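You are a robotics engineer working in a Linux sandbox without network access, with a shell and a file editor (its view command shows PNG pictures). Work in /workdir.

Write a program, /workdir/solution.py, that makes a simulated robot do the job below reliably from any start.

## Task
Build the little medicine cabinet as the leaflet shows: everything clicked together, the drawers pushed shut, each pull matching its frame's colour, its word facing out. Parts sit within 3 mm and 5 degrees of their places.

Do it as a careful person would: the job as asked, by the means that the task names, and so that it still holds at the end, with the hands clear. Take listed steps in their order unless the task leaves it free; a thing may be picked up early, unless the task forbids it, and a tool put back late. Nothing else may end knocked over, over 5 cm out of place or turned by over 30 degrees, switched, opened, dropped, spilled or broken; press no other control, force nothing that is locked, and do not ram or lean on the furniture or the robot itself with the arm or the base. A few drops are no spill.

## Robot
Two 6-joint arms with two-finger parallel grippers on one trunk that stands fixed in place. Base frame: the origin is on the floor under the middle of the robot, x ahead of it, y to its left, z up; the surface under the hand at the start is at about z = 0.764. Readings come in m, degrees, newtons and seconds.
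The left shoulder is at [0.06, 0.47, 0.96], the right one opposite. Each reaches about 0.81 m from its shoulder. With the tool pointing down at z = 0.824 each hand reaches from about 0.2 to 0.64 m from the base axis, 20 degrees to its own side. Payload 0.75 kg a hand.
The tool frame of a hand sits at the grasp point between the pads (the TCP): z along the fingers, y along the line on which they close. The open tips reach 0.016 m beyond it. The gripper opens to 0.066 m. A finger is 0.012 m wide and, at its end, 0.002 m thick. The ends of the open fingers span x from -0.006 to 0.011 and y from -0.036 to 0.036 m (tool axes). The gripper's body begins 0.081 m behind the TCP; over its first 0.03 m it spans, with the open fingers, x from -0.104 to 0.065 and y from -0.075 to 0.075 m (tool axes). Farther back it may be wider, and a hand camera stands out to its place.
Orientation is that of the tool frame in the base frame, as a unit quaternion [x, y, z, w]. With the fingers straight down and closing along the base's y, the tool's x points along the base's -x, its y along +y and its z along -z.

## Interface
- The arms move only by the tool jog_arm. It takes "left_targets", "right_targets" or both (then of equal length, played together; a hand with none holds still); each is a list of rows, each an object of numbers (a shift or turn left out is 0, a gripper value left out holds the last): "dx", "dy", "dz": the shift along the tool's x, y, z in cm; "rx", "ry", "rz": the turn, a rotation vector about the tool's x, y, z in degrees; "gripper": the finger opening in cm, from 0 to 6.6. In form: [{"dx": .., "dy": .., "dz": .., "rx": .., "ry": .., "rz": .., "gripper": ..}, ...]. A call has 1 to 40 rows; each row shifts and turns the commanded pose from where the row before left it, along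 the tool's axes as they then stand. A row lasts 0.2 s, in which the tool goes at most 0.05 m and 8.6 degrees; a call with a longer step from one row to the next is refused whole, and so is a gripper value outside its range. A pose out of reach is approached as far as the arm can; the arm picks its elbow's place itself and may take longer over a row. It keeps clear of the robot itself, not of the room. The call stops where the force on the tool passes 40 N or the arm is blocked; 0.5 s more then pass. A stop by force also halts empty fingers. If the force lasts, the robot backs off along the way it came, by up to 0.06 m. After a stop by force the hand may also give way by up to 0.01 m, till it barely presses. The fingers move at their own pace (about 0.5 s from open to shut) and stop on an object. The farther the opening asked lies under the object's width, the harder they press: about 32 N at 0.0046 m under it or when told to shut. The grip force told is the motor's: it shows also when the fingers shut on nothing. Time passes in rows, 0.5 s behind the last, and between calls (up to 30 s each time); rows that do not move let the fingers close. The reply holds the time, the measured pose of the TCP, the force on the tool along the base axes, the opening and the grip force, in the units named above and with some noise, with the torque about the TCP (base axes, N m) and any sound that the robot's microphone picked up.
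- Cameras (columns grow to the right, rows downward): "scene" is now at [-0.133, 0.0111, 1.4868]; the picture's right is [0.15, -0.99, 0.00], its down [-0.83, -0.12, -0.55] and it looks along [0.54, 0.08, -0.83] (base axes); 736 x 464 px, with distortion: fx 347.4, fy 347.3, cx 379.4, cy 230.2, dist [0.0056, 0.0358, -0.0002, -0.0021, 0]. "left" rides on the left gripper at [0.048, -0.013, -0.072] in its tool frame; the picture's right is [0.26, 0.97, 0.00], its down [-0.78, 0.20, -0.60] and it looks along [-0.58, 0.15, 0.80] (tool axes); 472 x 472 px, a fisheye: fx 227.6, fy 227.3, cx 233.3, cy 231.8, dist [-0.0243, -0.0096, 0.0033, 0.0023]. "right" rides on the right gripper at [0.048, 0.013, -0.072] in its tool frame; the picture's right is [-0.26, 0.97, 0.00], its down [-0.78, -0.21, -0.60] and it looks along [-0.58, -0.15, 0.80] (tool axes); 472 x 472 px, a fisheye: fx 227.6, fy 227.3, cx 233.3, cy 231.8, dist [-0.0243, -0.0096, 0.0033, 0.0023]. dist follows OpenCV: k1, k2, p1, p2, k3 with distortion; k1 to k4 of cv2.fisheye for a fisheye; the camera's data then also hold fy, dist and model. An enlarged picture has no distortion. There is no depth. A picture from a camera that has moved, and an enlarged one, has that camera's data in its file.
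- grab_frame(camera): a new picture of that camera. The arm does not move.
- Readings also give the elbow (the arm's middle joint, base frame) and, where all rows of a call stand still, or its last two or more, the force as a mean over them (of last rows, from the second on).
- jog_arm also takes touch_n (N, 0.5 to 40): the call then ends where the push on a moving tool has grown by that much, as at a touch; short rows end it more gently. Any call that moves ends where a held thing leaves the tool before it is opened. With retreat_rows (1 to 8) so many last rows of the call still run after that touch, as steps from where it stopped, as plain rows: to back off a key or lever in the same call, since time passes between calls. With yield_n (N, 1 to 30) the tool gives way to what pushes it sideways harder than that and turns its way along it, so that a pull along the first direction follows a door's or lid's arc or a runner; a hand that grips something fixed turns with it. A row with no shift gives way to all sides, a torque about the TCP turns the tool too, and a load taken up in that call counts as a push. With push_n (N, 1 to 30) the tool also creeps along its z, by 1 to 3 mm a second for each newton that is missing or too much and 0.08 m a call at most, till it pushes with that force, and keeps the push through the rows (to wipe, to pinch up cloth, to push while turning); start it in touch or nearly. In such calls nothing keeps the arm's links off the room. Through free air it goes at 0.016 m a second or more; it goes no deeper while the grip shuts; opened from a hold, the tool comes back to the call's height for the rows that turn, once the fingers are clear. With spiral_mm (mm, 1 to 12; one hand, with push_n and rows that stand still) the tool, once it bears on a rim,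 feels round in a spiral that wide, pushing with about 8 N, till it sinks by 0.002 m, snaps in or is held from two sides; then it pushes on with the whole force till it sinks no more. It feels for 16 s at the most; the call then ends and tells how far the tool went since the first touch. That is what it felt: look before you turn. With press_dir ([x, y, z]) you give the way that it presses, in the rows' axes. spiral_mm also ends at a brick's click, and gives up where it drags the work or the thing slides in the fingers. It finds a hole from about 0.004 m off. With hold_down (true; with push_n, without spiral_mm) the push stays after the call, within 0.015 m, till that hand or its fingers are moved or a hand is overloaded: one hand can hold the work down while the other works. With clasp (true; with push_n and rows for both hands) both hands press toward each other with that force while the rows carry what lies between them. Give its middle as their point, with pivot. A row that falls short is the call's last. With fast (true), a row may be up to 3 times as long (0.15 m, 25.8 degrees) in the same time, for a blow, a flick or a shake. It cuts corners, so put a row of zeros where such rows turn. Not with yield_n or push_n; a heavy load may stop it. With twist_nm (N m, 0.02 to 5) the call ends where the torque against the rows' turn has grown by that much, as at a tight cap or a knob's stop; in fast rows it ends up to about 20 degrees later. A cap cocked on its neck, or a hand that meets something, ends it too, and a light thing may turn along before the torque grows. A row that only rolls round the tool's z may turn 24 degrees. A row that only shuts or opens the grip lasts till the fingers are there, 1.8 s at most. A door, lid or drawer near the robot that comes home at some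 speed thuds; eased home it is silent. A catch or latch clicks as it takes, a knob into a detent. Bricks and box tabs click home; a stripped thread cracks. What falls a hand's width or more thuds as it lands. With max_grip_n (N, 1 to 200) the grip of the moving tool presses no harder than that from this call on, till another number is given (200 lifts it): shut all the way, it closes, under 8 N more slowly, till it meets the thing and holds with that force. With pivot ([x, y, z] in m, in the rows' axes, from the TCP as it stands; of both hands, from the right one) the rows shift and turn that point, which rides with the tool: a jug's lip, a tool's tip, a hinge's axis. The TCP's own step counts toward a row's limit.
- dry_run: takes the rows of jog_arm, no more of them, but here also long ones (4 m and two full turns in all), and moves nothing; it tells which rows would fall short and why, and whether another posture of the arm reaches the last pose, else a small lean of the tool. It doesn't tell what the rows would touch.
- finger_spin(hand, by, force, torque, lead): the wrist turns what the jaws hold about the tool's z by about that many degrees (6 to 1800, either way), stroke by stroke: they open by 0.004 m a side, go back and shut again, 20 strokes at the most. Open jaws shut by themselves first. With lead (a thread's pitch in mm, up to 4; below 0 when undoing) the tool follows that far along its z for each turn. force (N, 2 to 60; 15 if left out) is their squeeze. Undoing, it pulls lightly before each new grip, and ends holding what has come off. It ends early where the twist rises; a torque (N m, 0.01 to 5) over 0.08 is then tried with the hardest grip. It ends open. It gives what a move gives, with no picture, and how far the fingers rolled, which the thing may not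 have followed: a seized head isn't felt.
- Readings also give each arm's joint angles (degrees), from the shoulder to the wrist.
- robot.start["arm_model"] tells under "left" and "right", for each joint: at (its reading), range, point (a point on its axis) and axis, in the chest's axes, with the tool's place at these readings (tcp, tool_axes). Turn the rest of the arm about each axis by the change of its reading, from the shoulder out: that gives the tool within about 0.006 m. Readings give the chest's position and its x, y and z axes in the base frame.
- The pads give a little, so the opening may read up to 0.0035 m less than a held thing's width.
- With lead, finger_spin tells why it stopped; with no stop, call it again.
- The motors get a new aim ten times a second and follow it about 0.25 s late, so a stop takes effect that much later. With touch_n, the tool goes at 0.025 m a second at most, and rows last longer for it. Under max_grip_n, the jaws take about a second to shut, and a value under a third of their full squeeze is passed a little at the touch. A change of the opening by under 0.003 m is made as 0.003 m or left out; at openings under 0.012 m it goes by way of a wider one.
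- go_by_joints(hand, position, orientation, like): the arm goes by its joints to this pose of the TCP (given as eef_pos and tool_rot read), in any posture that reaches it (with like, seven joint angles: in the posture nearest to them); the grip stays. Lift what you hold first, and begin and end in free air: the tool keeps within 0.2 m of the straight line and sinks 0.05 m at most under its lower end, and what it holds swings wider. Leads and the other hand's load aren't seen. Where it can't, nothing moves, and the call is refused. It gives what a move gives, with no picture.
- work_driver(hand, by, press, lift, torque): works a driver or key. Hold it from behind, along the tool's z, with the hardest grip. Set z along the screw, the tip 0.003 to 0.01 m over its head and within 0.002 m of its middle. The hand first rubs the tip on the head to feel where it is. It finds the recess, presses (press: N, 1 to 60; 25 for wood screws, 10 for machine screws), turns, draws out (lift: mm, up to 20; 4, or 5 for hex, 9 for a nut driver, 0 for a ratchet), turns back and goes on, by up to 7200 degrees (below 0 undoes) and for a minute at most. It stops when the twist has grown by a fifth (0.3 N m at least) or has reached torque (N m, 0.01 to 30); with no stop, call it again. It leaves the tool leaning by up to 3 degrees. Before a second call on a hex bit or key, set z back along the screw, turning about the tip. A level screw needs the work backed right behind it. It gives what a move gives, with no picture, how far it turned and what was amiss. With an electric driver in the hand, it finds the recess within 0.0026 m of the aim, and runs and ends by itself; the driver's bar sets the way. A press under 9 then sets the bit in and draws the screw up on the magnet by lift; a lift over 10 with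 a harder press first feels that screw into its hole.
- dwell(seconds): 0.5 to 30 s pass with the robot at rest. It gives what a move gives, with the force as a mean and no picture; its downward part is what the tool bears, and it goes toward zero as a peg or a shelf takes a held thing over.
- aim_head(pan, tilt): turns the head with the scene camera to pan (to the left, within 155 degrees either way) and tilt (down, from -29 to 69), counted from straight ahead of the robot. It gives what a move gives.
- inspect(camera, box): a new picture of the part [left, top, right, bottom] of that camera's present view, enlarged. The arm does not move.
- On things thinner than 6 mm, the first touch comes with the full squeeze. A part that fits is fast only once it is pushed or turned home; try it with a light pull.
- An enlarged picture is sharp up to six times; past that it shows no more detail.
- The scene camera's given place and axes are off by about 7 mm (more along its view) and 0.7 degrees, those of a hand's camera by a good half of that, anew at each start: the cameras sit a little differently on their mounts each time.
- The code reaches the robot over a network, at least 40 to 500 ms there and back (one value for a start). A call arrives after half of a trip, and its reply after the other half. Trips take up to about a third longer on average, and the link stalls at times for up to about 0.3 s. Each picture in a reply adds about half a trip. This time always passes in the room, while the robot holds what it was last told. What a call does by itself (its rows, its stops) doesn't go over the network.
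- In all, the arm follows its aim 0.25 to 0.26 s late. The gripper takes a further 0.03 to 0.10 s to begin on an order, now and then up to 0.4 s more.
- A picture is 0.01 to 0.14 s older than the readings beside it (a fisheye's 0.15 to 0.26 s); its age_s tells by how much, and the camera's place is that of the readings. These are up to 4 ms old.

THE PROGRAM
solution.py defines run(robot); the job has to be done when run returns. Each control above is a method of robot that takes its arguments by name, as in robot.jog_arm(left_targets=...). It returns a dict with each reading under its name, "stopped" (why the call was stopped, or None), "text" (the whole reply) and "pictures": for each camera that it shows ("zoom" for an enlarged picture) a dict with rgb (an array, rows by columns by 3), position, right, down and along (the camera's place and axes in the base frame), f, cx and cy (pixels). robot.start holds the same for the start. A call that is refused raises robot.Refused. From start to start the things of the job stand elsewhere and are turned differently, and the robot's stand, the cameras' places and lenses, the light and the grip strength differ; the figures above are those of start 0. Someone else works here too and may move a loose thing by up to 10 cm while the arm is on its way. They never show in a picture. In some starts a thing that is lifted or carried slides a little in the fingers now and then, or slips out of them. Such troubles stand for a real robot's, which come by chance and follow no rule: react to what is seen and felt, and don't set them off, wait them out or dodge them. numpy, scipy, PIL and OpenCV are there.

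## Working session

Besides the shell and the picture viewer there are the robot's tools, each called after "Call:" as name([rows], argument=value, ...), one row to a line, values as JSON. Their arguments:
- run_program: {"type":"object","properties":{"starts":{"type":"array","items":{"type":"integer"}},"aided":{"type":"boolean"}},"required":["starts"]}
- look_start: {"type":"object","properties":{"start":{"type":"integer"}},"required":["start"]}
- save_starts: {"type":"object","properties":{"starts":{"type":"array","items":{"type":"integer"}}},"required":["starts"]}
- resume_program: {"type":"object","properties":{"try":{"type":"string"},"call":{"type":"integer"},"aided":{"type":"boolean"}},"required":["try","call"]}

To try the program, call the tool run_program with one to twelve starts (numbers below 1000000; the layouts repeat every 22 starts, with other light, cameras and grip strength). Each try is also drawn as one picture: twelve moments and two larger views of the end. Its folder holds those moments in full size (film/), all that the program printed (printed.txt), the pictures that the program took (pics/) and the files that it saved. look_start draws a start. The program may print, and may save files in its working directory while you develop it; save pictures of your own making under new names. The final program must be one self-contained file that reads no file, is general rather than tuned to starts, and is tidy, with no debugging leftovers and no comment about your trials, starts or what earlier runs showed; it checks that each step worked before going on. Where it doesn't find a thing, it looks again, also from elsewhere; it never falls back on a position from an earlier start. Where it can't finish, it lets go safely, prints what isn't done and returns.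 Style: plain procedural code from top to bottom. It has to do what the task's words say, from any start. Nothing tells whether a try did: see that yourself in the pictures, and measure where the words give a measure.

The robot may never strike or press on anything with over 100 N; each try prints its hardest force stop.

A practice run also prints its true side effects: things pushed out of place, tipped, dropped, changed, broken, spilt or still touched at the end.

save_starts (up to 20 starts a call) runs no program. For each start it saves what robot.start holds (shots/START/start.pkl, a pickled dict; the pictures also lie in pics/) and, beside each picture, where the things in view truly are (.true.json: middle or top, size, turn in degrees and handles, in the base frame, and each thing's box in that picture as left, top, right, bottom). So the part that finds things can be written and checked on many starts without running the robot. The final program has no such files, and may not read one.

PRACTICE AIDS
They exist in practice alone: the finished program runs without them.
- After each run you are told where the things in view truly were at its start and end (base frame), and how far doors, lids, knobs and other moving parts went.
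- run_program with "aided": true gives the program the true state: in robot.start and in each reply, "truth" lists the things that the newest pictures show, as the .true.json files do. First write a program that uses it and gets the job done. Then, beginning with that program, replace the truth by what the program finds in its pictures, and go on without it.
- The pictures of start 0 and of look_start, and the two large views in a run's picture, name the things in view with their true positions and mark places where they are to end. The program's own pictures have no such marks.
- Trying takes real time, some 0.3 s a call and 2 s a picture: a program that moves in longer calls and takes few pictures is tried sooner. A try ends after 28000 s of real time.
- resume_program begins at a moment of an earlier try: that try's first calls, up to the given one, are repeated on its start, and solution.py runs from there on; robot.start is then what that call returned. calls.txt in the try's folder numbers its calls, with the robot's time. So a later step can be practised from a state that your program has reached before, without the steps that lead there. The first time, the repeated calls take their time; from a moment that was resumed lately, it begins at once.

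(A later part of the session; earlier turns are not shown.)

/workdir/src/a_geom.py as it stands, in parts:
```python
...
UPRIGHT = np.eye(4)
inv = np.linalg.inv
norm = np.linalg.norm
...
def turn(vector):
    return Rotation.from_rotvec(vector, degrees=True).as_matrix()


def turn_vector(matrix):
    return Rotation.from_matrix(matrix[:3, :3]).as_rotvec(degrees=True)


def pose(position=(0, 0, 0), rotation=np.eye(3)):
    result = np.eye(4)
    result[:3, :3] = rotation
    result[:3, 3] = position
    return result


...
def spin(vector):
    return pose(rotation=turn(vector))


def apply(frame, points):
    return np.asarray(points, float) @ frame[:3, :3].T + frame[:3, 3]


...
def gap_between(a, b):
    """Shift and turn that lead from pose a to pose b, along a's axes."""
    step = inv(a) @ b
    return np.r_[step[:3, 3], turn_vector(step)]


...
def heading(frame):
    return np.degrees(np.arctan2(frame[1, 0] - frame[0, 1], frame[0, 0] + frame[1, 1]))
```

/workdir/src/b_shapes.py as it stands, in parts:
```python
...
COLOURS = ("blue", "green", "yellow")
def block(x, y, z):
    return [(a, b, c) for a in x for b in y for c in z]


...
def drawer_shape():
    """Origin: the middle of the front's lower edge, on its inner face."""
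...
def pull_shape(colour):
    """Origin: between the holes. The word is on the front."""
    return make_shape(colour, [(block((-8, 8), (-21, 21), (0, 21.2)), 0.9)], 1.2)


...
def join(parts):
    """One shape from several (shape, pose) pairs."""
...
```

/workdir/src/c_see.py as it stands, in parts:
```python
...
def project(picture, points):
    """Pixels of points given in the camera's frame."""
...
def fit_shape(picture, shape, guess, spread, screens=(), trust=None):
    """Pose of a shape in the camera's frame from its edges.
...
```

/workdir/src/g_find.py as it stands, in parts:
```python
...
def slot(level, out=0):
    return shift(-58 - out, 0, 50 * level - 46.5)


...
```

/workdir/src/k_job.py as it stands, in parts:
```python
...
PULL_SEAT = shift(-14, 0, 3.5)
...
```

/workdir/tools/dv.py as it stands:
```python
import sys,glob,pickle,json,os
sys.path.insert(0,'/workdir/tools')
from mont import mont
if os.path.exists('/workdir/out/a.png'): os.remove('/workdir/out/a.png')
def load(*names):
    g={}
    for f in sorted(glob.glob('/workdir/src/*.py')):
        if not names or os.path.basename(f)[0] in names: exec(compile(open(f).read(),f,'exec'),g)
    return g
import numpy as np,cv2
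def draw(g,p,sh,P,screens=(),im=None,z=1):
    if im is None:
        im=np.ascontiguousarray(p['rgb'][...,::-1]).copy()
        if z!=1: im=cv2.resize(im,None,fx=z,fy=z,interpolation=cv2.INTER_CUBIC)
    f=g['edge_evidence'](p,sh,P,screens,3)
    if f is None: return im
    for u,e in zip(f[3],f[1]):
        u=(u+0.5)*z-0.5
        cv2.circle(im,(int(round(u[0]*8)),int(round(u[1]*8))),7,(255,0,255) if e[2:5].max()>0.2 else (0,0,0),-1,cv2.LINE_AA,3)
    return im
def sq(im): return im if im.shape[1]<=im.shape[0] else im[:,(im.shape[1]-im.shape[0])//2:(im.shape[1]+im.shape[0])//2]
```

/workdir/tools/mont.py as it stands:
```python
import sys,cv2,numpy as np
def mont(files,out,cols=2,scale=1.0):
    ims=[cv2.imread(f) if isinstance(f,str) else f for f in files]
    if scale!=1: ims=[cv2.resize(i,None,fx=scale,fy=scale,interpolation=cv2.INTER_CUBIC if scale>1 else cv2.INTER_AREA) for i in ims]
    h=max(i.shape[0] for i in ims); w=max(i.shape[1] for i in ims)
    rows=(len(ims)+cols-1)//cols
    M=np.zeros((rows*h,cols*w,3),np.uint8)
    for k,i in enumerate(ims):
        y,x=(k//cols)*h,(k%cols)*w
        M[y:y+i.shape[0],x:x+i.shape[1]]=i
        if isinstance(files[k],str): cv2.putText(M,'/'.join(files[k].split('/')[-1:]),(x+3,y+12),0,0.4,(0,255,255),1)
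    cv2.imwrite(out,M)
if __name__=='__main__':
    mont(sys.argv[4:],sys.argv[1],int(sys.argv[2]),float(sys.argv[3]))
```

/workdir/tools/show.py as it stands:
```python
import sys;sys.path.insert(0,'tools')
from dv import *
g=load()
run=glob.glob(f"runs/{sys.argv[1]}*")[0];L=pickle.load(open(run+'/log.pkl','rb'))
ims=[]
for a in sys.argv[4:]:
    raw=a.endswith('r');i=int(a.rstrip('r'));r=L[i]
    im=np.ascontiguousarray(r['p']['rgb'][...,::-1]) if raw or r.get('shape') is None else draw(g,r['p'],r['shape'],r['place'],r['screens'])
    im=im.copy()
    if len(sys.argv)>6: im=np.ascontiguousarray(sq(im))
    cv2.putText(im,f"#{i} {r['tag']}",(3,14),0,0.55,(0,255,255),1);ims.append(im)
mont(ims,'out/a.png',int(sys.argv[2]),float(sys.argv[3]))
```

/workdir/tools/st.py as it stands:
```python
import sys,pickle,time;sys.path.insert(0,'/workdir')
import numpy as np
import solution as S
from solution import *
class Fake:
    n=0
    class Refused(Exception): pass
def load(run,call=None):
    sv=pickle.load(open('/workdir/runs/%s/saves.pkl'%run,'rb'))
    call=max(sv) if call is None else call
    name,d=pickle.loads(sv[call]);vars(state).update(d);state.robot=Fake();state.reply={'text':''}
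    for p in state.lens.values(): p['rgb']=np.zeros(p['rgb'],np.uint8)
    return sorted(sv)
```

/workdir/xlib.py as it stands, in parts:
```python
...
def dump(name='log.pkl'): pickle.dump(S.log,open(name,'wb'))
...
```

```bash
cd /workdir && awk '/step click the yellow frame/{f=1} /lowered/{f=0} f' runs/029_start14/log.txt | grep '~\|sight\|relative' | sed -n '5,44p' | cut -c1-120
```

```text
  ~left yellow #103 0.77 [ 0.1  0.3  0.1  0.2 -0.1  0.1]
  ~right blue/green/white #104 0.79 [  8.  -10.7  -2.4  -0.7  -0.5  -0. ]
  ~scene blue/green #105 0.94 [ 0.8  0.1 -2.1  0.1 -0.  -0.1]
  ~right blue/green #106 0.89 [-1.3  0.4  0.1 -0.4 -0.3 -0.4]
  ~right yellow #107 1.06 [-3.3 -8.7  0.9  0.8  0.9  1.6]
  . sight right [-3.28 -8.71  0.91  0.79  0.94  1.6 ] [0.95 1.22 0.49 0.4  0.45 1.35]
  ~scene blue/green #108 1.00 [-1.5 -0.2 -0.2  0.1 -0.2  0. ]
  ~scene yellow #109 0.96 [ 5.2  8.8 -0.8 -0.4 -0.6 -1.3]
  . sight scene [1.9  0.66 0.03 0.36 0.3  0.13] [2.72 0.59 2.65 0.38 0.42 0.35]
  ~right blue/green #110 0.89 [ 0.  0. -0. -0. -0. -0.]
  ~right yellow #111 1.05 [-5.  -8.5  1.2  0.2  0.4  1.6]
  . sight right [-4.97 -8.45  1.21  0.22  0.36  1.59] [0.95 1.22 0.49 0.4  0.45 1.35]
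  ~scene blue/green #112 1.00 [ 0. -0. -0.  0.  0. -0.]
  ~scene yellow #113 0.51 [ 3.4  1.8  0.8 -0.4 -0.6 -1.2]
  . relative [-3.74 -7.78 25.79  1.17  0.94  1.63] [0.93 1.19 0.48 0.4  0.44 1.3 ]
  ~right blue/green #114 0.96 [-0.3  0.2  0.3  0.3  0.2  0.3]
  ~right yellow #115 0.95 [-0.3  1.   0.3 -0.4 -0.3 -0.5]
  . sight right [-0.28  1.03  0.3  -0.44 -0.32 -0.46] [0.68 1.31 0.68 0.45 0.45 0.74]
  ~scene blue/green #116 0.97 [-0.2 -0.1  0.1  0.   0.  -0. ]
  ~scene yellow #117 0.96 [ 4.4  8.  -0.9 -0.  -0.4 -0.9]
  . sight scene [ 4.21  8.93 -0.59 -0.44 -0.71 -1.34] [2.69 0.66 2.84 0.37 0.44 0.34]
  ~right blue/green #118 0.93 [-0.1 -0.1  0.1  0.  -0.   0. ]
  ~right yellow #119 0.97 [-3.5 -7.1  1.1 -0.1  0.1  1. ]
  . sight right [-3.51 -7.13  1.09 -0.07  0.12  0.99] [0.67 1.3  0.66 0.44 0.44 0.74]
  ~scene blue/green #120 0.97 [-0. -0.  0.  0. -0.  0.]
  ~scene yellow #121 0.57 [ 2.7 -2.5  0.8  1.2 -0.4  0.2]
  . sight scene [-0.69 -9.24  1.76  1.12 -0.29  1.11] [2.8  0.57 2.95 0.41 0.44 0.37]
  . relative [ 2.56 -1.2  10.23  0.31 -0.5  -0.17] [0.4  0.37 0.36 0.28 0.29 0.33]
  ~left yellow #211 0.80 [ 0.9  0.3  0.7 -1.4 -0.6  0.1]
  ~left yellow #212 0.97 [ 0.  -0.3 -1.  -0.6 -0.2  0.3]
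  ~scene blue/green #213 0.92 [-0.   0.  -0.9  0.1 -0.  -0. ]
  ~left yellow #214 0.92 [-4.2  5.  -0.2  0.2  0.2 -0.2]
  ~left yellow #215 0.91 [ 0.2  0.3 -0.2 -0.   0.2 -0.1]
  ~left yellow #216 0.75 [ 0.1 -0.2  0.5 -0.1  0.1  0. ]
  ~left blue/green/white #217 0.79 [-11.  -10.8   8.5  -0.6   0.9   0.2]
  ~left yellow #218 0.78 [-0.1  0.2  0.2  0.2 -0.   0.1]
  ~right blue/green/white #219 0.80 [ 0.5 -5.8  0.7 -0.3 -0.   0.1]
  ~scene blue/green #220 0.93 [ 0.9  0.1 -2.1  0.1 -0.1 -0. ]
  ~right blue/green #221 0.89 [-1.1  0.7  0.3 -0.3 -0.4 -0.4]
  ~right yellow #222 1.05 [-3.4 -8.5  0.4  0.7  1.1  2.7]
```

```bash
cd /workdir && python3 tools/show.py 029_start14 2 0.95 114 115 117 117r
```

```text
(no output)
```

View /workdir/out/a.png

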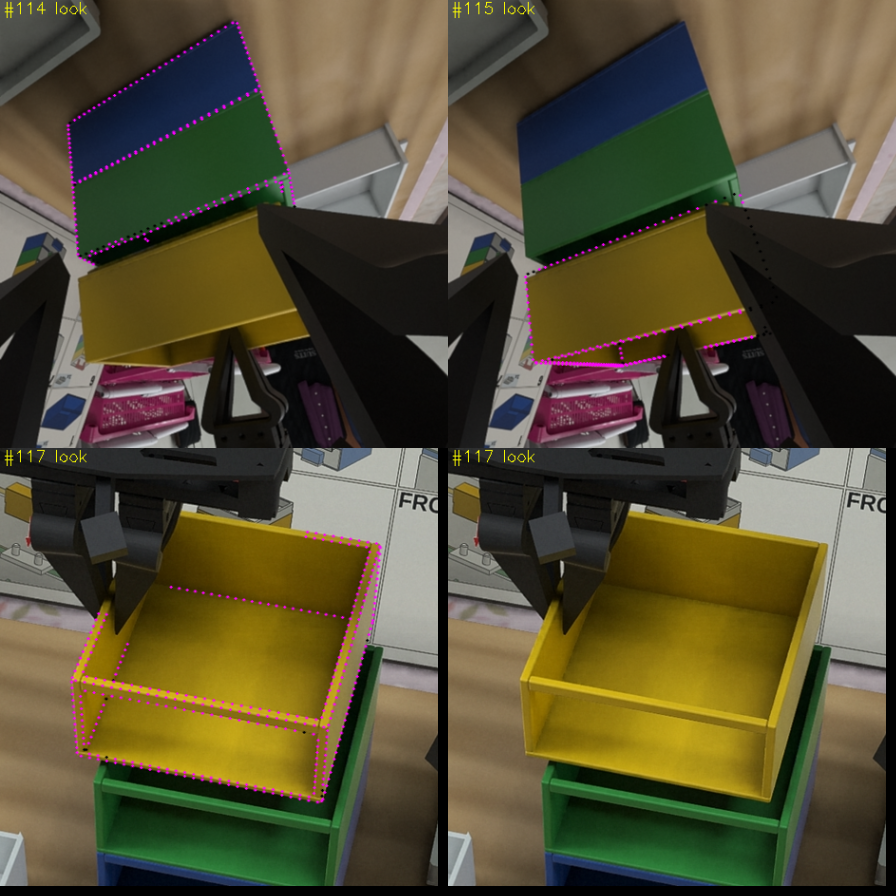

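```bash
cd /workdir && cat > /tmp/t2.py <<'EOF'
import sys;sys.path.insert(0,'/workdir/tools')
from st import *
import glob
ims=[]
def low(run,col,n=2):
    L=pickle.load(open(f'/workdir/runs/{run}/log.pkl','rb'));c=[]
    for i,r in enumerate(L):
        if r['tag']=='look' and r['cam']!='scene' and set(r['shape']['colours'])=={col} and len(r['shape']['solids'])==(5 if col!='white' else 7) and r['p'].get('model')!='fisheye' and r['share']>0.85:
            e=inv(r['place'])[:3,3];z0=-50 if col!='white' else 0
            W=r['eye']@r['place']
            if W[2,3]>870: c.append((np.degrees(np.arctan2(e[2]-z0,norm(e[:2])-55)),i,e))
    c.sort(key=lambda a:a[0])
    for a,i,e in c[:1]:
        r=L[i];print(run,col,i,round(a),e);p=r['p']
        z0=-50 if col!='white' else 0
        px=project(p,apply(r['place'],block((-58,58),(np.sign(e[1])*56,),(z0-8,z0+6))))
        x0,y0=np.int32(px.min(0)-12).clip(0);x1,y1=np.int32(px.max(0)+12)
        im=p['rgb'][y0:y1,x0:x1,::-1];im=cv2.resize(im,None,fx=560/im.shape[1],fy=560/im.shape[1],interpolation=cv2.INTER_CUBIC)
        o=np.zeros((330,560,3),np.uint8);o[:min(330,len(im))]=np.clip(im[:330]*1.4,0,255);ims.append(o)
for run in('029_start14','029_start0'):
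    for col in('green','yellow','white'): low(run,col)
cv2.imwrite('/workdir/out/a.png',np.vstack([np.hstack(ims[k:k+2]) for k in range(0,len(ims)-1,2)]))
EOF
python3 /tmp/t2.py
```

```text
029_start14 green 73 20 [-199.87 -204.73   31.96]
029_start14 yellow 226 23 [ -55.67 -183.14    8.65]
029_start14 white 268 17 [-39.98 186.52  42.1 ]
029_start0 green 77 19 [ -77.99 -279.35   30.63]
029_start0 yellow 111 21 [-116.56 -206.29   20.76]
029_start0 white 141 17 [ -71.35 -282.27   70.95]
```

View /workdir/out/a.png

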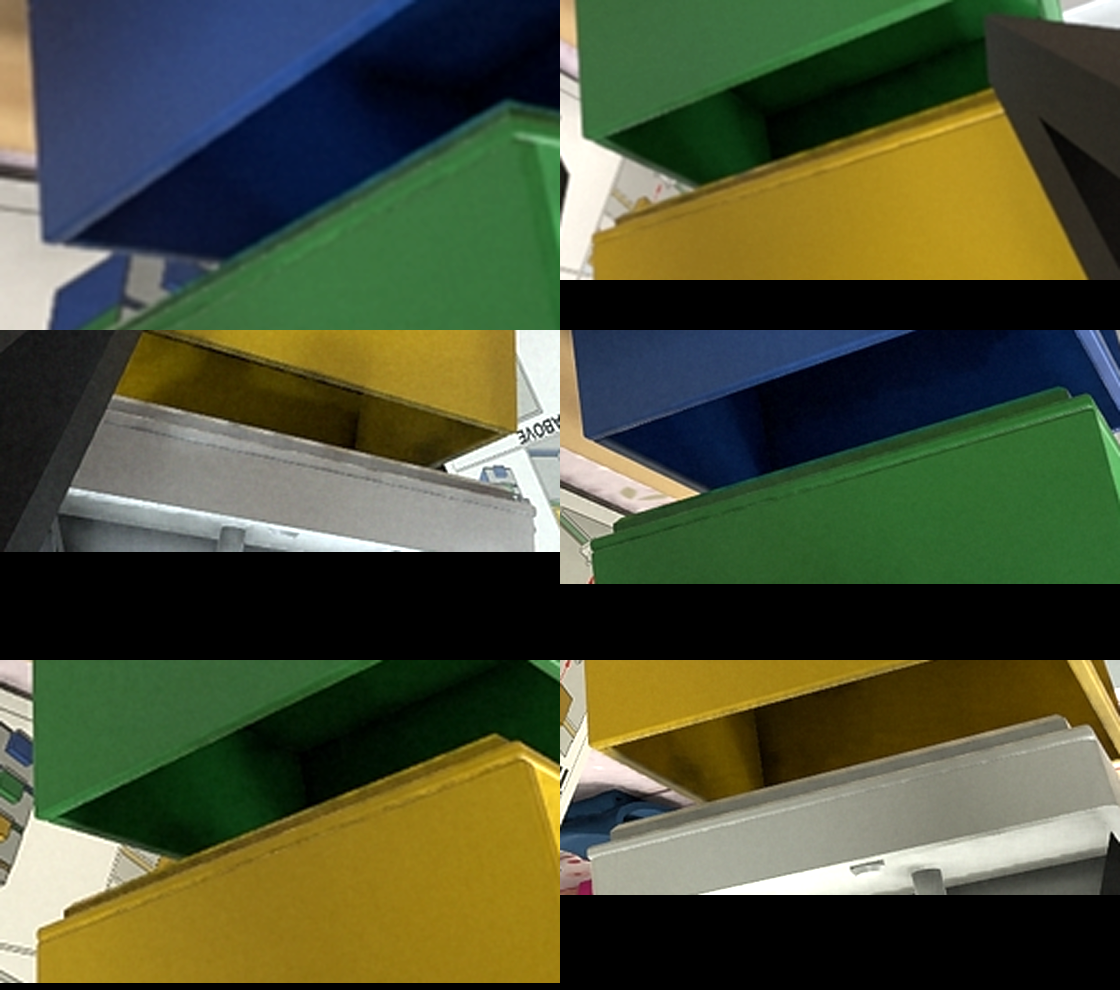

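```bash
cd /workdir && awk '/step check that all/{f=1} /TROUBLE/{f=0} f' runs/029_start5/log.txt | grep -v '\. at\|travel\|errors' | head -36 | cut -c1-120; for s in 0 7; do grep 'step push\|\. drawer \|true small\|true blue drawer frame\|pushed\|step' runs/029_start$s/log.txt | awk '/step put a drawer into the green/{f=1} /step click the green pull/{f=0} f' | awk '/step push/{g=1} g' | cut -c1-90 | sed 's/ *true small drawer/ D/; s/ *true blue drawer frame/ F/' | awk '/^ [DF]/{printf "%s", $0; next} {printf "\n%s", $0}'; done
```

```text
  . step check that all drawers are shut
  . watch right 2.89 [325  73 861] [64 41 67 -1 50  4]
  ~right blue/green/red/white/yellow #669 0.75 [-9.7 -6.4  5.9 -0.5  0.5 -0.1]
  ~right blue/green/red/white/yellow #670 0.83 [-1.5 -0.4 -0.2 -0.2  1.1  0.4]
  . there white 0.72
  ~right white/yellow #671 0.64 [-1.8 -0.1 -1.  -0.1 -0.7  0. ]
  ~right white/yellow #672 0.64 [-1.8 -0.1 -1.  -0.1 -0.7  0. ]
  ~right white/yellow #673 0.65 [10.1 -0.2 -1.  -0.1 -0.7  0. ]
  ~right white/yellow #674 0.45 [ 3.6 -0.2  1.3 -0.1  0.7  0. ]
  . drawer right 2 0.55 None 1.09
  . there white 0.73
  ~right green/white #675 0.57 [ 0.8  0.2 -0.4 -0.  -0.3 -0.1]
  ~right green/white #676 0.57 [ 0.8  0.2 -0.4 -0.  -0.3 -0.1]
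  ~right green/white #677 0.57 [12.7  0.1 -0.4 -0.  -0.3 -0.1]
  ~right green/white #678 0.20 [ 9.4 -0.2  1.9 -0.8  0.8  0.2]
  . drawer right 1 0.55 None 1.31
  . there white 0.69
  ~right blue/white #679 0.62 [ 1.6  0.1 -0.5  0.  -0.4 -0.1]
  ~right blue/white #680 0.62 [ 1.6  0.1 -0.5  0.  -0.4 -0.1]
  ~right blue/white #681 0.63 [13.5  0.  -0.4  0.  -0.4 -0.1]
  ~right blue/white #682 0.63 [25.4 -0.  -0.4  0.  -0.3 -0.1]
  . drawer right 0 0.55 None 0.84
     true blue drawer frame [0.451, 0.23, 0.801] -88.0 0
     true small drawer [0.435, 0.229, 0.904] -88.0 0
     true small drawer [0.436, 0.23, 0.853] -88.0 0
     true small drawer [0.436, 0.229, 0.803] -88.0 0
  . watch left 3.14 [315 386 866] [ -7 -10 145 -28  35  73]
  ~left blue/green/red/white/yellow #683 0.76 [-11.1   6.5   0.1   0.6   0.6   0.4]
  ~left blue/green/red/white/yellow #684 0.82 [-1.4  0.8  0.1  0.1  0.6 -0.3]
  . there white 0.78
  ~left white/yellow #685 0.74 [-1.3  0.1 -1.4  0.2 -0.9  0.1]
  . drawer left 2 0.55 None 0.91
  . there white 0.89
  ~left green/white #686 0.60 [ 2.1  0.1 -0.8  0.1 -0.5  0. ]
  ~left green/white #687 0.60 [ 2.1  0.1 -0.8  0.1 -0.5  0. ]
  ~left green/white #688 0.59 [13.9  0.2 -0.8  0.1 -0.5  0. ]

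  . step push the drawer in the green frame shut
  . pushed [ 3.12 -2.31  0.25] [-3.5  4.6  0.9]
  . drawer left 1 0.86 -0.31 0.54
  . drawer left 0 0.94 3.07 0.53 F [0.453, 0.223, 0.801] -89.0 0 D [0.438, 0.223, 0.853] -89.0 0 D [0.435, 0.223, 0.803] -89.0 0
  . drawer scene 1 0.86 0.27 0.8
  . drawer scene 0 0.88 3.58 0.78 F [0.453, 0.223, 0.801] -89.0 0 D [0.438, 0.223, 0.853] -89.0 0 D [0.435, 0.223, 0.803] -89.0 0
  . step push the drawer in the blue frame shut
  . pushed [ 2.38 -0.06 -0.  ] [-3.   2.7 -0.4]
  . drawer left 1 0.55 None 1.0
  . drawer left 0 0.55 None 0.98 F [0.454, 0.223, 0.801] -89.0 0 D [0.44, 0.223, 0.853] -89.0 0 D [0.44, 0.222, 0.803] -89.0 0
  . drawer scene 1 0.9 -0.09 0.8
  . drawer scene 0 0.87 -0.61 0.79 F [0.454, 0.223, 0.801] -89.0 0 D [0.44, 0.223, 0.853] -89.0 0 D [0.44, 0.222, 0.803] -89.0 0
  . step push the drawer in the green frame shut
  . pushed [ 0.73 -0.76 -1.16] [-3.7  3.6  1.4]
  . drawer left 1 0.67 0.73 0.53
  . drawer left 0 0.9 2.33 0.44 F [0.446, 0.224, 0.801] -88.0 0 D [0.432, 0.224, 0.853] -88.0 0 D [0.429, 0.224, 0.803] -88.0 0
  . drawer scene 1 0.89 0.22 0.79
  . drawer scene 0 0.89 3.09 0.78 F [0.446, 0.224, 0.801] -88.0 0 D [0.432, 0.224, 0.853] -88.0 0 D [0.429, 0.224, 0.803] -88.0 0
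  . step push the drawer in the blue frame shut
  . pushed [ 2.32 -0.37 -0.3 ] [-4.3  3.3  2. ]
  . drawer left 1 0.55 None 0.82
  . drawer left 0 0.55 None 0.88 F [0.448, 0.224, 0.801] -88.0 0 D [0.433, 0.224, 0.853] -88.0 0 D [0.433, 0.225, 0.803] -88.0 0
  . drawer scene 1 0.9 -0.03 0.8
  . drawer scene 0 0.89 -0.16 0.79 F [0.448, 0.224, 0.801] -88.0 0 D [0.433, 0.224, 0.853] -88.0 0 D [0.433, 0.225, 0.803] -88.0 0
```

```bash
cd /workdir && cat > tools/drw.py <<'EOF'
import sys;sys.path.insert(0,'/workdir/tools')
from st import *
import glob
# collect drawer measurements into one small file
out=[]
for f in sorted(glob.glob(f'/workdir/runs/{sys.argv[1]}_start*/log.pkl')):
    L=pickle.load(open(f,'rb'));body=None
    for i,r in enumerate(L):
        if r['tag']!='look': continue
        n=len(r['shape']['solids']);cols=set(r['shape']['colours'])
        if 'red' in cols and n==25: body=r;done=set();continue
        if body is None or r['p'] is not body['p'] or n not in(8,9) or not r['truth']: continue
        rel=inv(body['place'])@r['place'];level=round((rel[2,3]+46.5)/50)
        if level in done or level not in(0,1,2): continue
        done.add(level)
        T=r['truth'];F=[t for t in T if 'frame' in t['name']]
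        if not F: continue
        c=np.mean([t['centre'] for t in F],0)*1000;yaw=np.mean([t['yaw'] for t in F])+90;ax=turn(yaw*Z)[:,0]
        D=[t for t in T if t['name']=='small drawer' and abs(t['centre'][2]*1000-803-50*level)<5 and abs(t['centre'][1]*1000-c[1])<15]
        if not D: continue
        o=(c-np.array(D[0]['centre'])*1000)@ax-14.5
        if o<10: out.append(dict(run=f.split('/')[-2],i=i,cam=r['cam'],p=r['p'],level=level,true=o,body=body['place'],bshape=body['shape'],bscreens=body['screens'],shape=r['shape'],screens=r['screens'],got=-gap_between(body['place']@slot(level),r['place'])[0],share=r['share']))
pickle.dump(out,open('/workdir/out/drw.pkl','wb'))
for cam in('scene','hand'):
  for pull in(8,9):
    for level in range(3):
        e=np.array([(o['got']-o['true'],o['share']) for o in out if (o['cam']=='scene')==(cam=='scene') and len(o['shape']['solids'])==pull and o['level']==level])
        if len(e): print(cam,'pull' if pull==9 else 'bare',level,len(e),'mean %.2f sd %.2f max %.1f share %.2f'%(e[:,0].mean(),e[:,0].std(),np.abs(e[:,0]).max(),np.median(e[:,1])))
EOF
python3 tools/drw.py 029
```

```text
scene bare 0 26 mean 0.36 sd 0.51 max 1.1 share 0.80
scene bare 1 9 mean 0.09 sd 0.71 max 1.6 share 0.90
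scene bare 2 10 mean 0.18 sd 0.62 max 1.3 share 0.91
scene pull 0 68 mean -0.25 sd 1.05 max 2.6 share 0.88
scene pull 1 37 mean 0.11 sd 0.87 max 2.3 share 0.91
scene pull 2 18 mean 0.10 sd 0.55 max 1.9 share 0.92
hand bare 0 10 mean 0.30 sd 0.57 max 1.2 share 0.79
hand bare 1 9 mean 0.15 sd 0.64 max 1.2 share 0.85
hand bare 2 10 mean 0.11 sd 0.97 max 1.9 share 0.83
hand pull 0 67 mean -1.48 sd 1.19 max 4.3 share 0.82
hand pull 1 47 mean -1.30 sd 1.09 max 3.3 share 0.70
hand pull 2 30 mean -0.61 sd 0.90 max 3.5 share 0.74
```

```bash
cd /workdir && cat > /tmp/t3.py <<'EOF'
import sys;sys.path.insert(0,'/workdir/tools')
from st import *
import dv
g=vars(S)
O=pickle.load(open('/workdir/out/drw.pkl','rb'))
H=[o for o in O if o['cam']!='scene' and len(o['shape']['solids'])==9]
H.sort(key=lambda o:o['got']-o['true'])
ims=[]
for o in (H[0],H[8],H[25],H[50]):
    print(o['run'],o['i'],o['level'],round(o['true'],1),round(o['got'],1),inv(o['body'])[:3,3])
    allshape=join([(o['bshape'],UPRIGHT),(o['shape'],slot(o['level'],o['true']))])
    im=dv.draw(g,o['p'],allshape,o['body'],[s for s in o['bscreens'] if 'black' in s[0]['colours']])
    px=project(o['p'],apply(o['body']@slot(o['level']),(-10,0,20)));x0,y0=np.int32(np.clip(px-110,0,472-220))
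    ims.append(cv2.resize(im[y0:y0+220,x0:x0+220],None,fx=2.4,fy=2.4,interpolation=cv2.INTER_CUBIC))
cv2.imwrite('/workdir/out/a.png',np.vstack([np.hstack(ims[:2]),np.hstack(ims[2:])]))
EOF
python3 /tmp/t3.py
```

```text
029_start8 832 0 0.6 -3.7 [-153.18  -14.15  171.65]
029_start0 588 0 0.5 -2.5 [-183.75   22.99   84.39]
029_start5 829 0 0.5 -1.7 [-183.14 -207.89   88.15]
029_start0 488 0 0.5 -1.4 [-147.94  -15.21  123.67]
```

View /workdir/out/a.png

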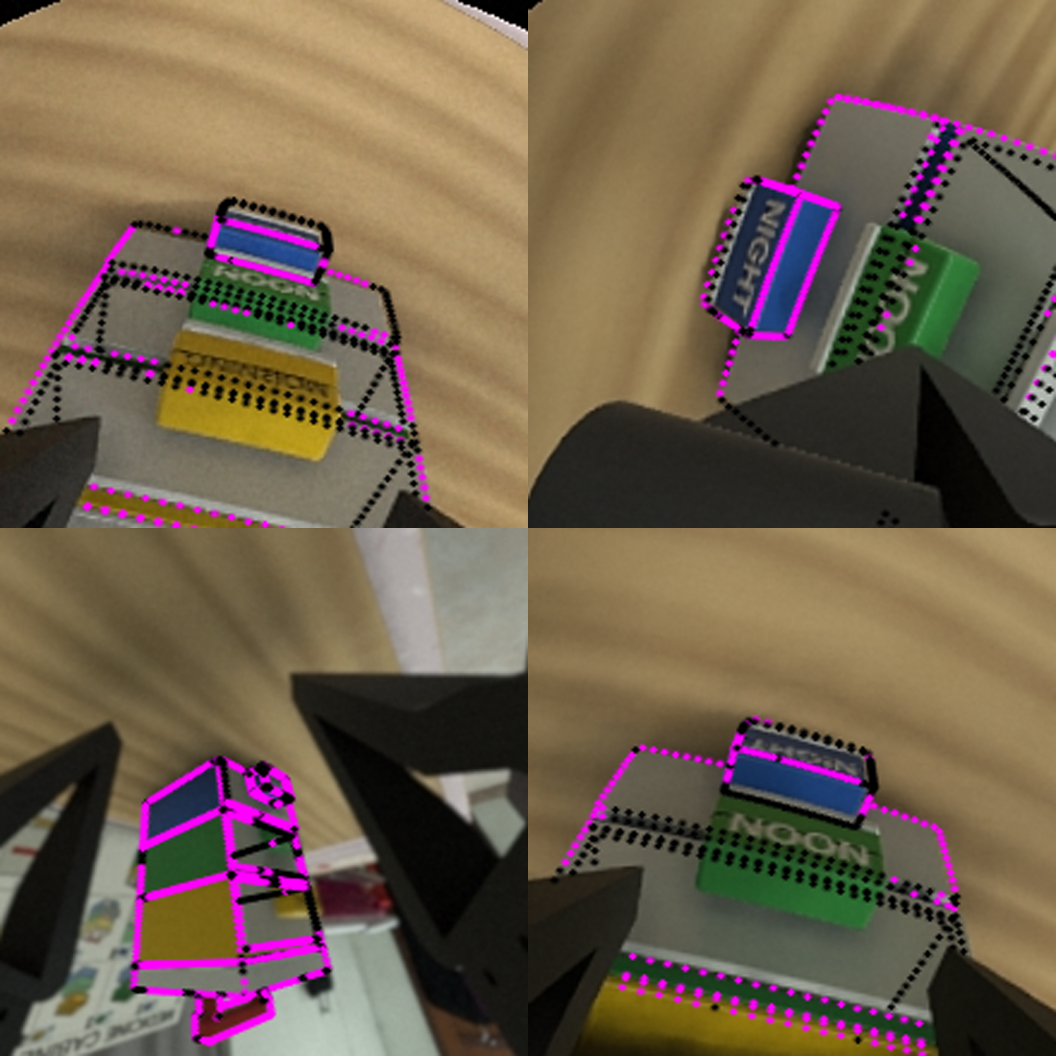

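```bash
cd /workdir && cat > /tmp/t3.py <<'EOF'
import sys;sys.path.insert(0,'/workdir/tools')
from st import *
O=pickle.load(open('/workdir/out/drw.pkl','rb'))
D=drawer_shape()
H=[o for o in O if o['cam']=='scene']
res={}
for o in H[::2]:
    pull=len(o['shape']['solids'])==9
    g=o['body']@slot(o['level'],max(o['got'],0))
    for name,shape,scr,tr in [('old',o['shape'],[],(10,1,1,.5,1,.5)),('tight',o['shape'],[],(10,1,.2,.2,.2,.7)),
        ('plate',D,[(pull_shape(COLOURS[o['level']]),g@PULL_SEAT)]*pull,(10,1,.2,.2,.2,.7))]:
        pl,sh,cov=fit_shape(o['p'],shape,g,(3,1,.3,.3,.3,.5),o['screens']+scr,np.array(tr))
        gap=gap_between(o['body']@slot(o['level']),pl)
        res.setdefault((name,pull,o['level']),[]).append((-gap[0]-o['true'],sh,gap[2],gap[4],np.sqrt(cov[0,0])))
    o['p'].pop('maps',None)
for k in sorted(res):
    e=np.array(res[k]);print(k,len(e),'mean %.2f sd %.2f max %.1f'%(e[:,0].mean(),e[:,0].std(),np.abs(e[:,0]).max()),np.round(e[:,1:].mean(0),2))
EOF
python3 /tmp/t3.py
```

```text
('old', False, 0) 13 mean 0.37 sd 0.50 max 1.1 [ 0.79 -0.42 -0.5   0.76]
('old', False, 1) 5 mean -0.03 sd 0.48 max 0.7 [ 0.9  -0.47 -0.64  0.8 ]
('old', False, 2) 6 mean 0.26 sd 0.63 max 1.3 [ 0.9  -0.47 -0.59  0.86]
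('old', True, 0) 32 mean -0.18 sd 1.00 max 2.6 [ 0.87 -0.53 -0.4   0.85]
('old', True, 1) 19 mean 0.06 sd 0.89 max 2.4 [ 0.88 -0.49 -0.35  0.9 ]
('old', True, 2) 9 mean 0.31 sd 0.64 max 1.9 [ 0.89 -0.6  -0.46  0.89]
('plate', False, 0) 13 mean 0.85 sd 0.49 max 1.5 [ 0.74 -0.05 -0.06  0.29]
('plate', False, 1) 5 mean 0.58 sd 0.49 max 1.2 [ 0.87 -0.07 -0.08  0.3 ]
('plate', False, 2) 6 mean 0.86 sd 0.51 max 1.5 [ 0.85 -0.06 -0.07  0.3 ]
('plate', True, 0) 32 mean 0.39 sd 0.88 max 2.3 [ 0.84 -0.03 -0.03  0.43]
('plate', True, 1) 19 mean 0.67 sd 0.78 max 2.4 [ 0.81 -0.01 -0.02  0.44]
('plate', True, 2) 9 mean 1.12 sd 0.45 max 2.2 [ 0.82 -0.03 -0.04  0.35]
('tight', False, 0) 13 mean 0.85 sd 0.49 max 1.5 [ 0.74 -0.05 -0.06  0.29]
('tight', False, 1) 5 mean 0.58 sd 0.49 max 1.2 [ 0.87 -0.07 -0.08  0.3 ]
('tight', False, 2) 6 mean 0.86 sd 0.51 max 1.5 [ 0.85 -0.06 -0.07  0.3 ]
('tight', True, 0) 32 mean 0.39 sd 0.82 max 2.2 [ 0.87 -0.04 -0.04  0.35]
('tight', True, 1) 19 mean 0.59 sd 0.74 max 2.4 [ 0.88 -0.04 -0.03  0.38]
('tight', True, 2) 9 mean 1.03 sd 0.48 max 2.2 [ 0.88 -0.06 -0.05  0.3 ]
```

```bash
cd /workdir && sed -i "s/out.append(dict(run=/out.append(dict(eye=r['eye'],run=/" tools/drw.py && python3 tools/drw.py 029 >/dev/null && cat > /tmp/t3.py <<'EOF'
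import sys;sys.path.insert(0,'/workdir/tools')
from st import *
O=pickle.load(open('/workdir/out/drw.pkl','rb'))
H=[o for o in O if o['cam']=='scene' and len(o['shape']['solids'])==9]
res={};tilts={}
for o in H[::2]:
    W=o['eye']@o['body'];tilts.setdefault(o['run'][9:],[]).append(turn_vector(spin(-heading(W)*Z)@W)[1])
    lev=inv(o['eye'])@pose(W[:3,3],turn(heading(W)*Z))
    body=fit_shape(o['p'],o['bshape'],lev,(2,2,2,.1,.1,.5),o['bscreens'],np.array((5,5,5,.03,.03,2)))[0]
    for name,b,tr in [('free',o['body'],(10,1,.2,.2,.2,.7)),('level',body,(10,1,.2,.2,.2,.7))]:
        g=b@slot(o['level'],max(o['got'],0))
        pl,sh,cov=fit_shape(o['p'],o['shape'],g,(3,1,.3,.3,.3,.5),o['screens'],np.array(tr))
        gap=gap_between(b@slot(o['level']),pl)
        res.setdefault((name,o['level']),[]).append((-gap[0]-o['true'],sh,gap[2],gap[4],np.sqrt(cov[0,0])))
        if o['level']==0: res.setdefault((name,'s'+o['run'][9:]),[]).append((-gap[0]-o['true'],))
    o['p'].pop('maps',None)
for k in sorted(res,key=str):
    e=np.array(res[k]);print(k,len(e),'mean %.2f sd %.2f max %.1f'%(e[:,0].mean(),e[:,0].std(),np.abs(e[:,0]).max()))
print({k:np.round(np.mean(v),2) for k,v in tilts.items()})
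EOF
python3 /tmp/t3.py
```

```text
('free', 's0') 6 mean -0.11 sd 0.71 max 1.0
('free', 's1') 1 mean 0.46 sd 0.00 max 0.5
('free', 's14') 4 mean 1.12 sd 1.02 max 2.2
('free', 's2') 6 mean -0.22 sd 0.90 max 1.5
('free', 's5') 7 mean 0.18 sd 0.62 max 1.5
('free', 's6') 4 mean 0.39 sd 0.28 max 0.6
('free', 's7') 3 mean 0.98 sd 0.18 max 1.2
('free', 's8') 4 mean 0.21 sd 1.00 max 1.7
('free', 0) 35 mean 0.27 sd 0.86 max 2.2
('free', 1) 18 mean 0.66 sd 0.73 max 1.9
('free', 2) 9 mean 0.92 sd 0.38 max 1.5
('level', 's0') 6 mean 0.44 sd 0.49 max 0.9
('level', 's1') 1 mean 0.54 sd 0.00 max 0.5
('level', 's14') 4 mean 1.43 sd 0.28 max 1.8
('level', 's2') 6 mean 0.64 sd 0.49 max 1.6
('level', 's5') 7 mean 0.86 sd 0.42 max 1.7
('level', 's6') 4 mean 1.07 sd 0.43 max 1.8
('level', 's7') 3 mean 1.31 sd 0.12 max 1.5
('level', 's8') 4 mean 0.73 sd 0.59 max 1.7
('level', 0) 35 mean 0.85 sd 0.54 max 1.8
('level', 1) 18 mean 1.01 sd 0.60 max 1.9
('level', 2) 9 mean 1.05 sd 0.47 max 2.1
{'0': np.float64(0.25), '1': np.float64(0.05), '14': np.float64(0.09), '2': np.float64(0.46), '5': np.float64(0.34), '6': np.float64(0.35), '7': np.float64(0.21), '8': np.float64(0.18)}
```

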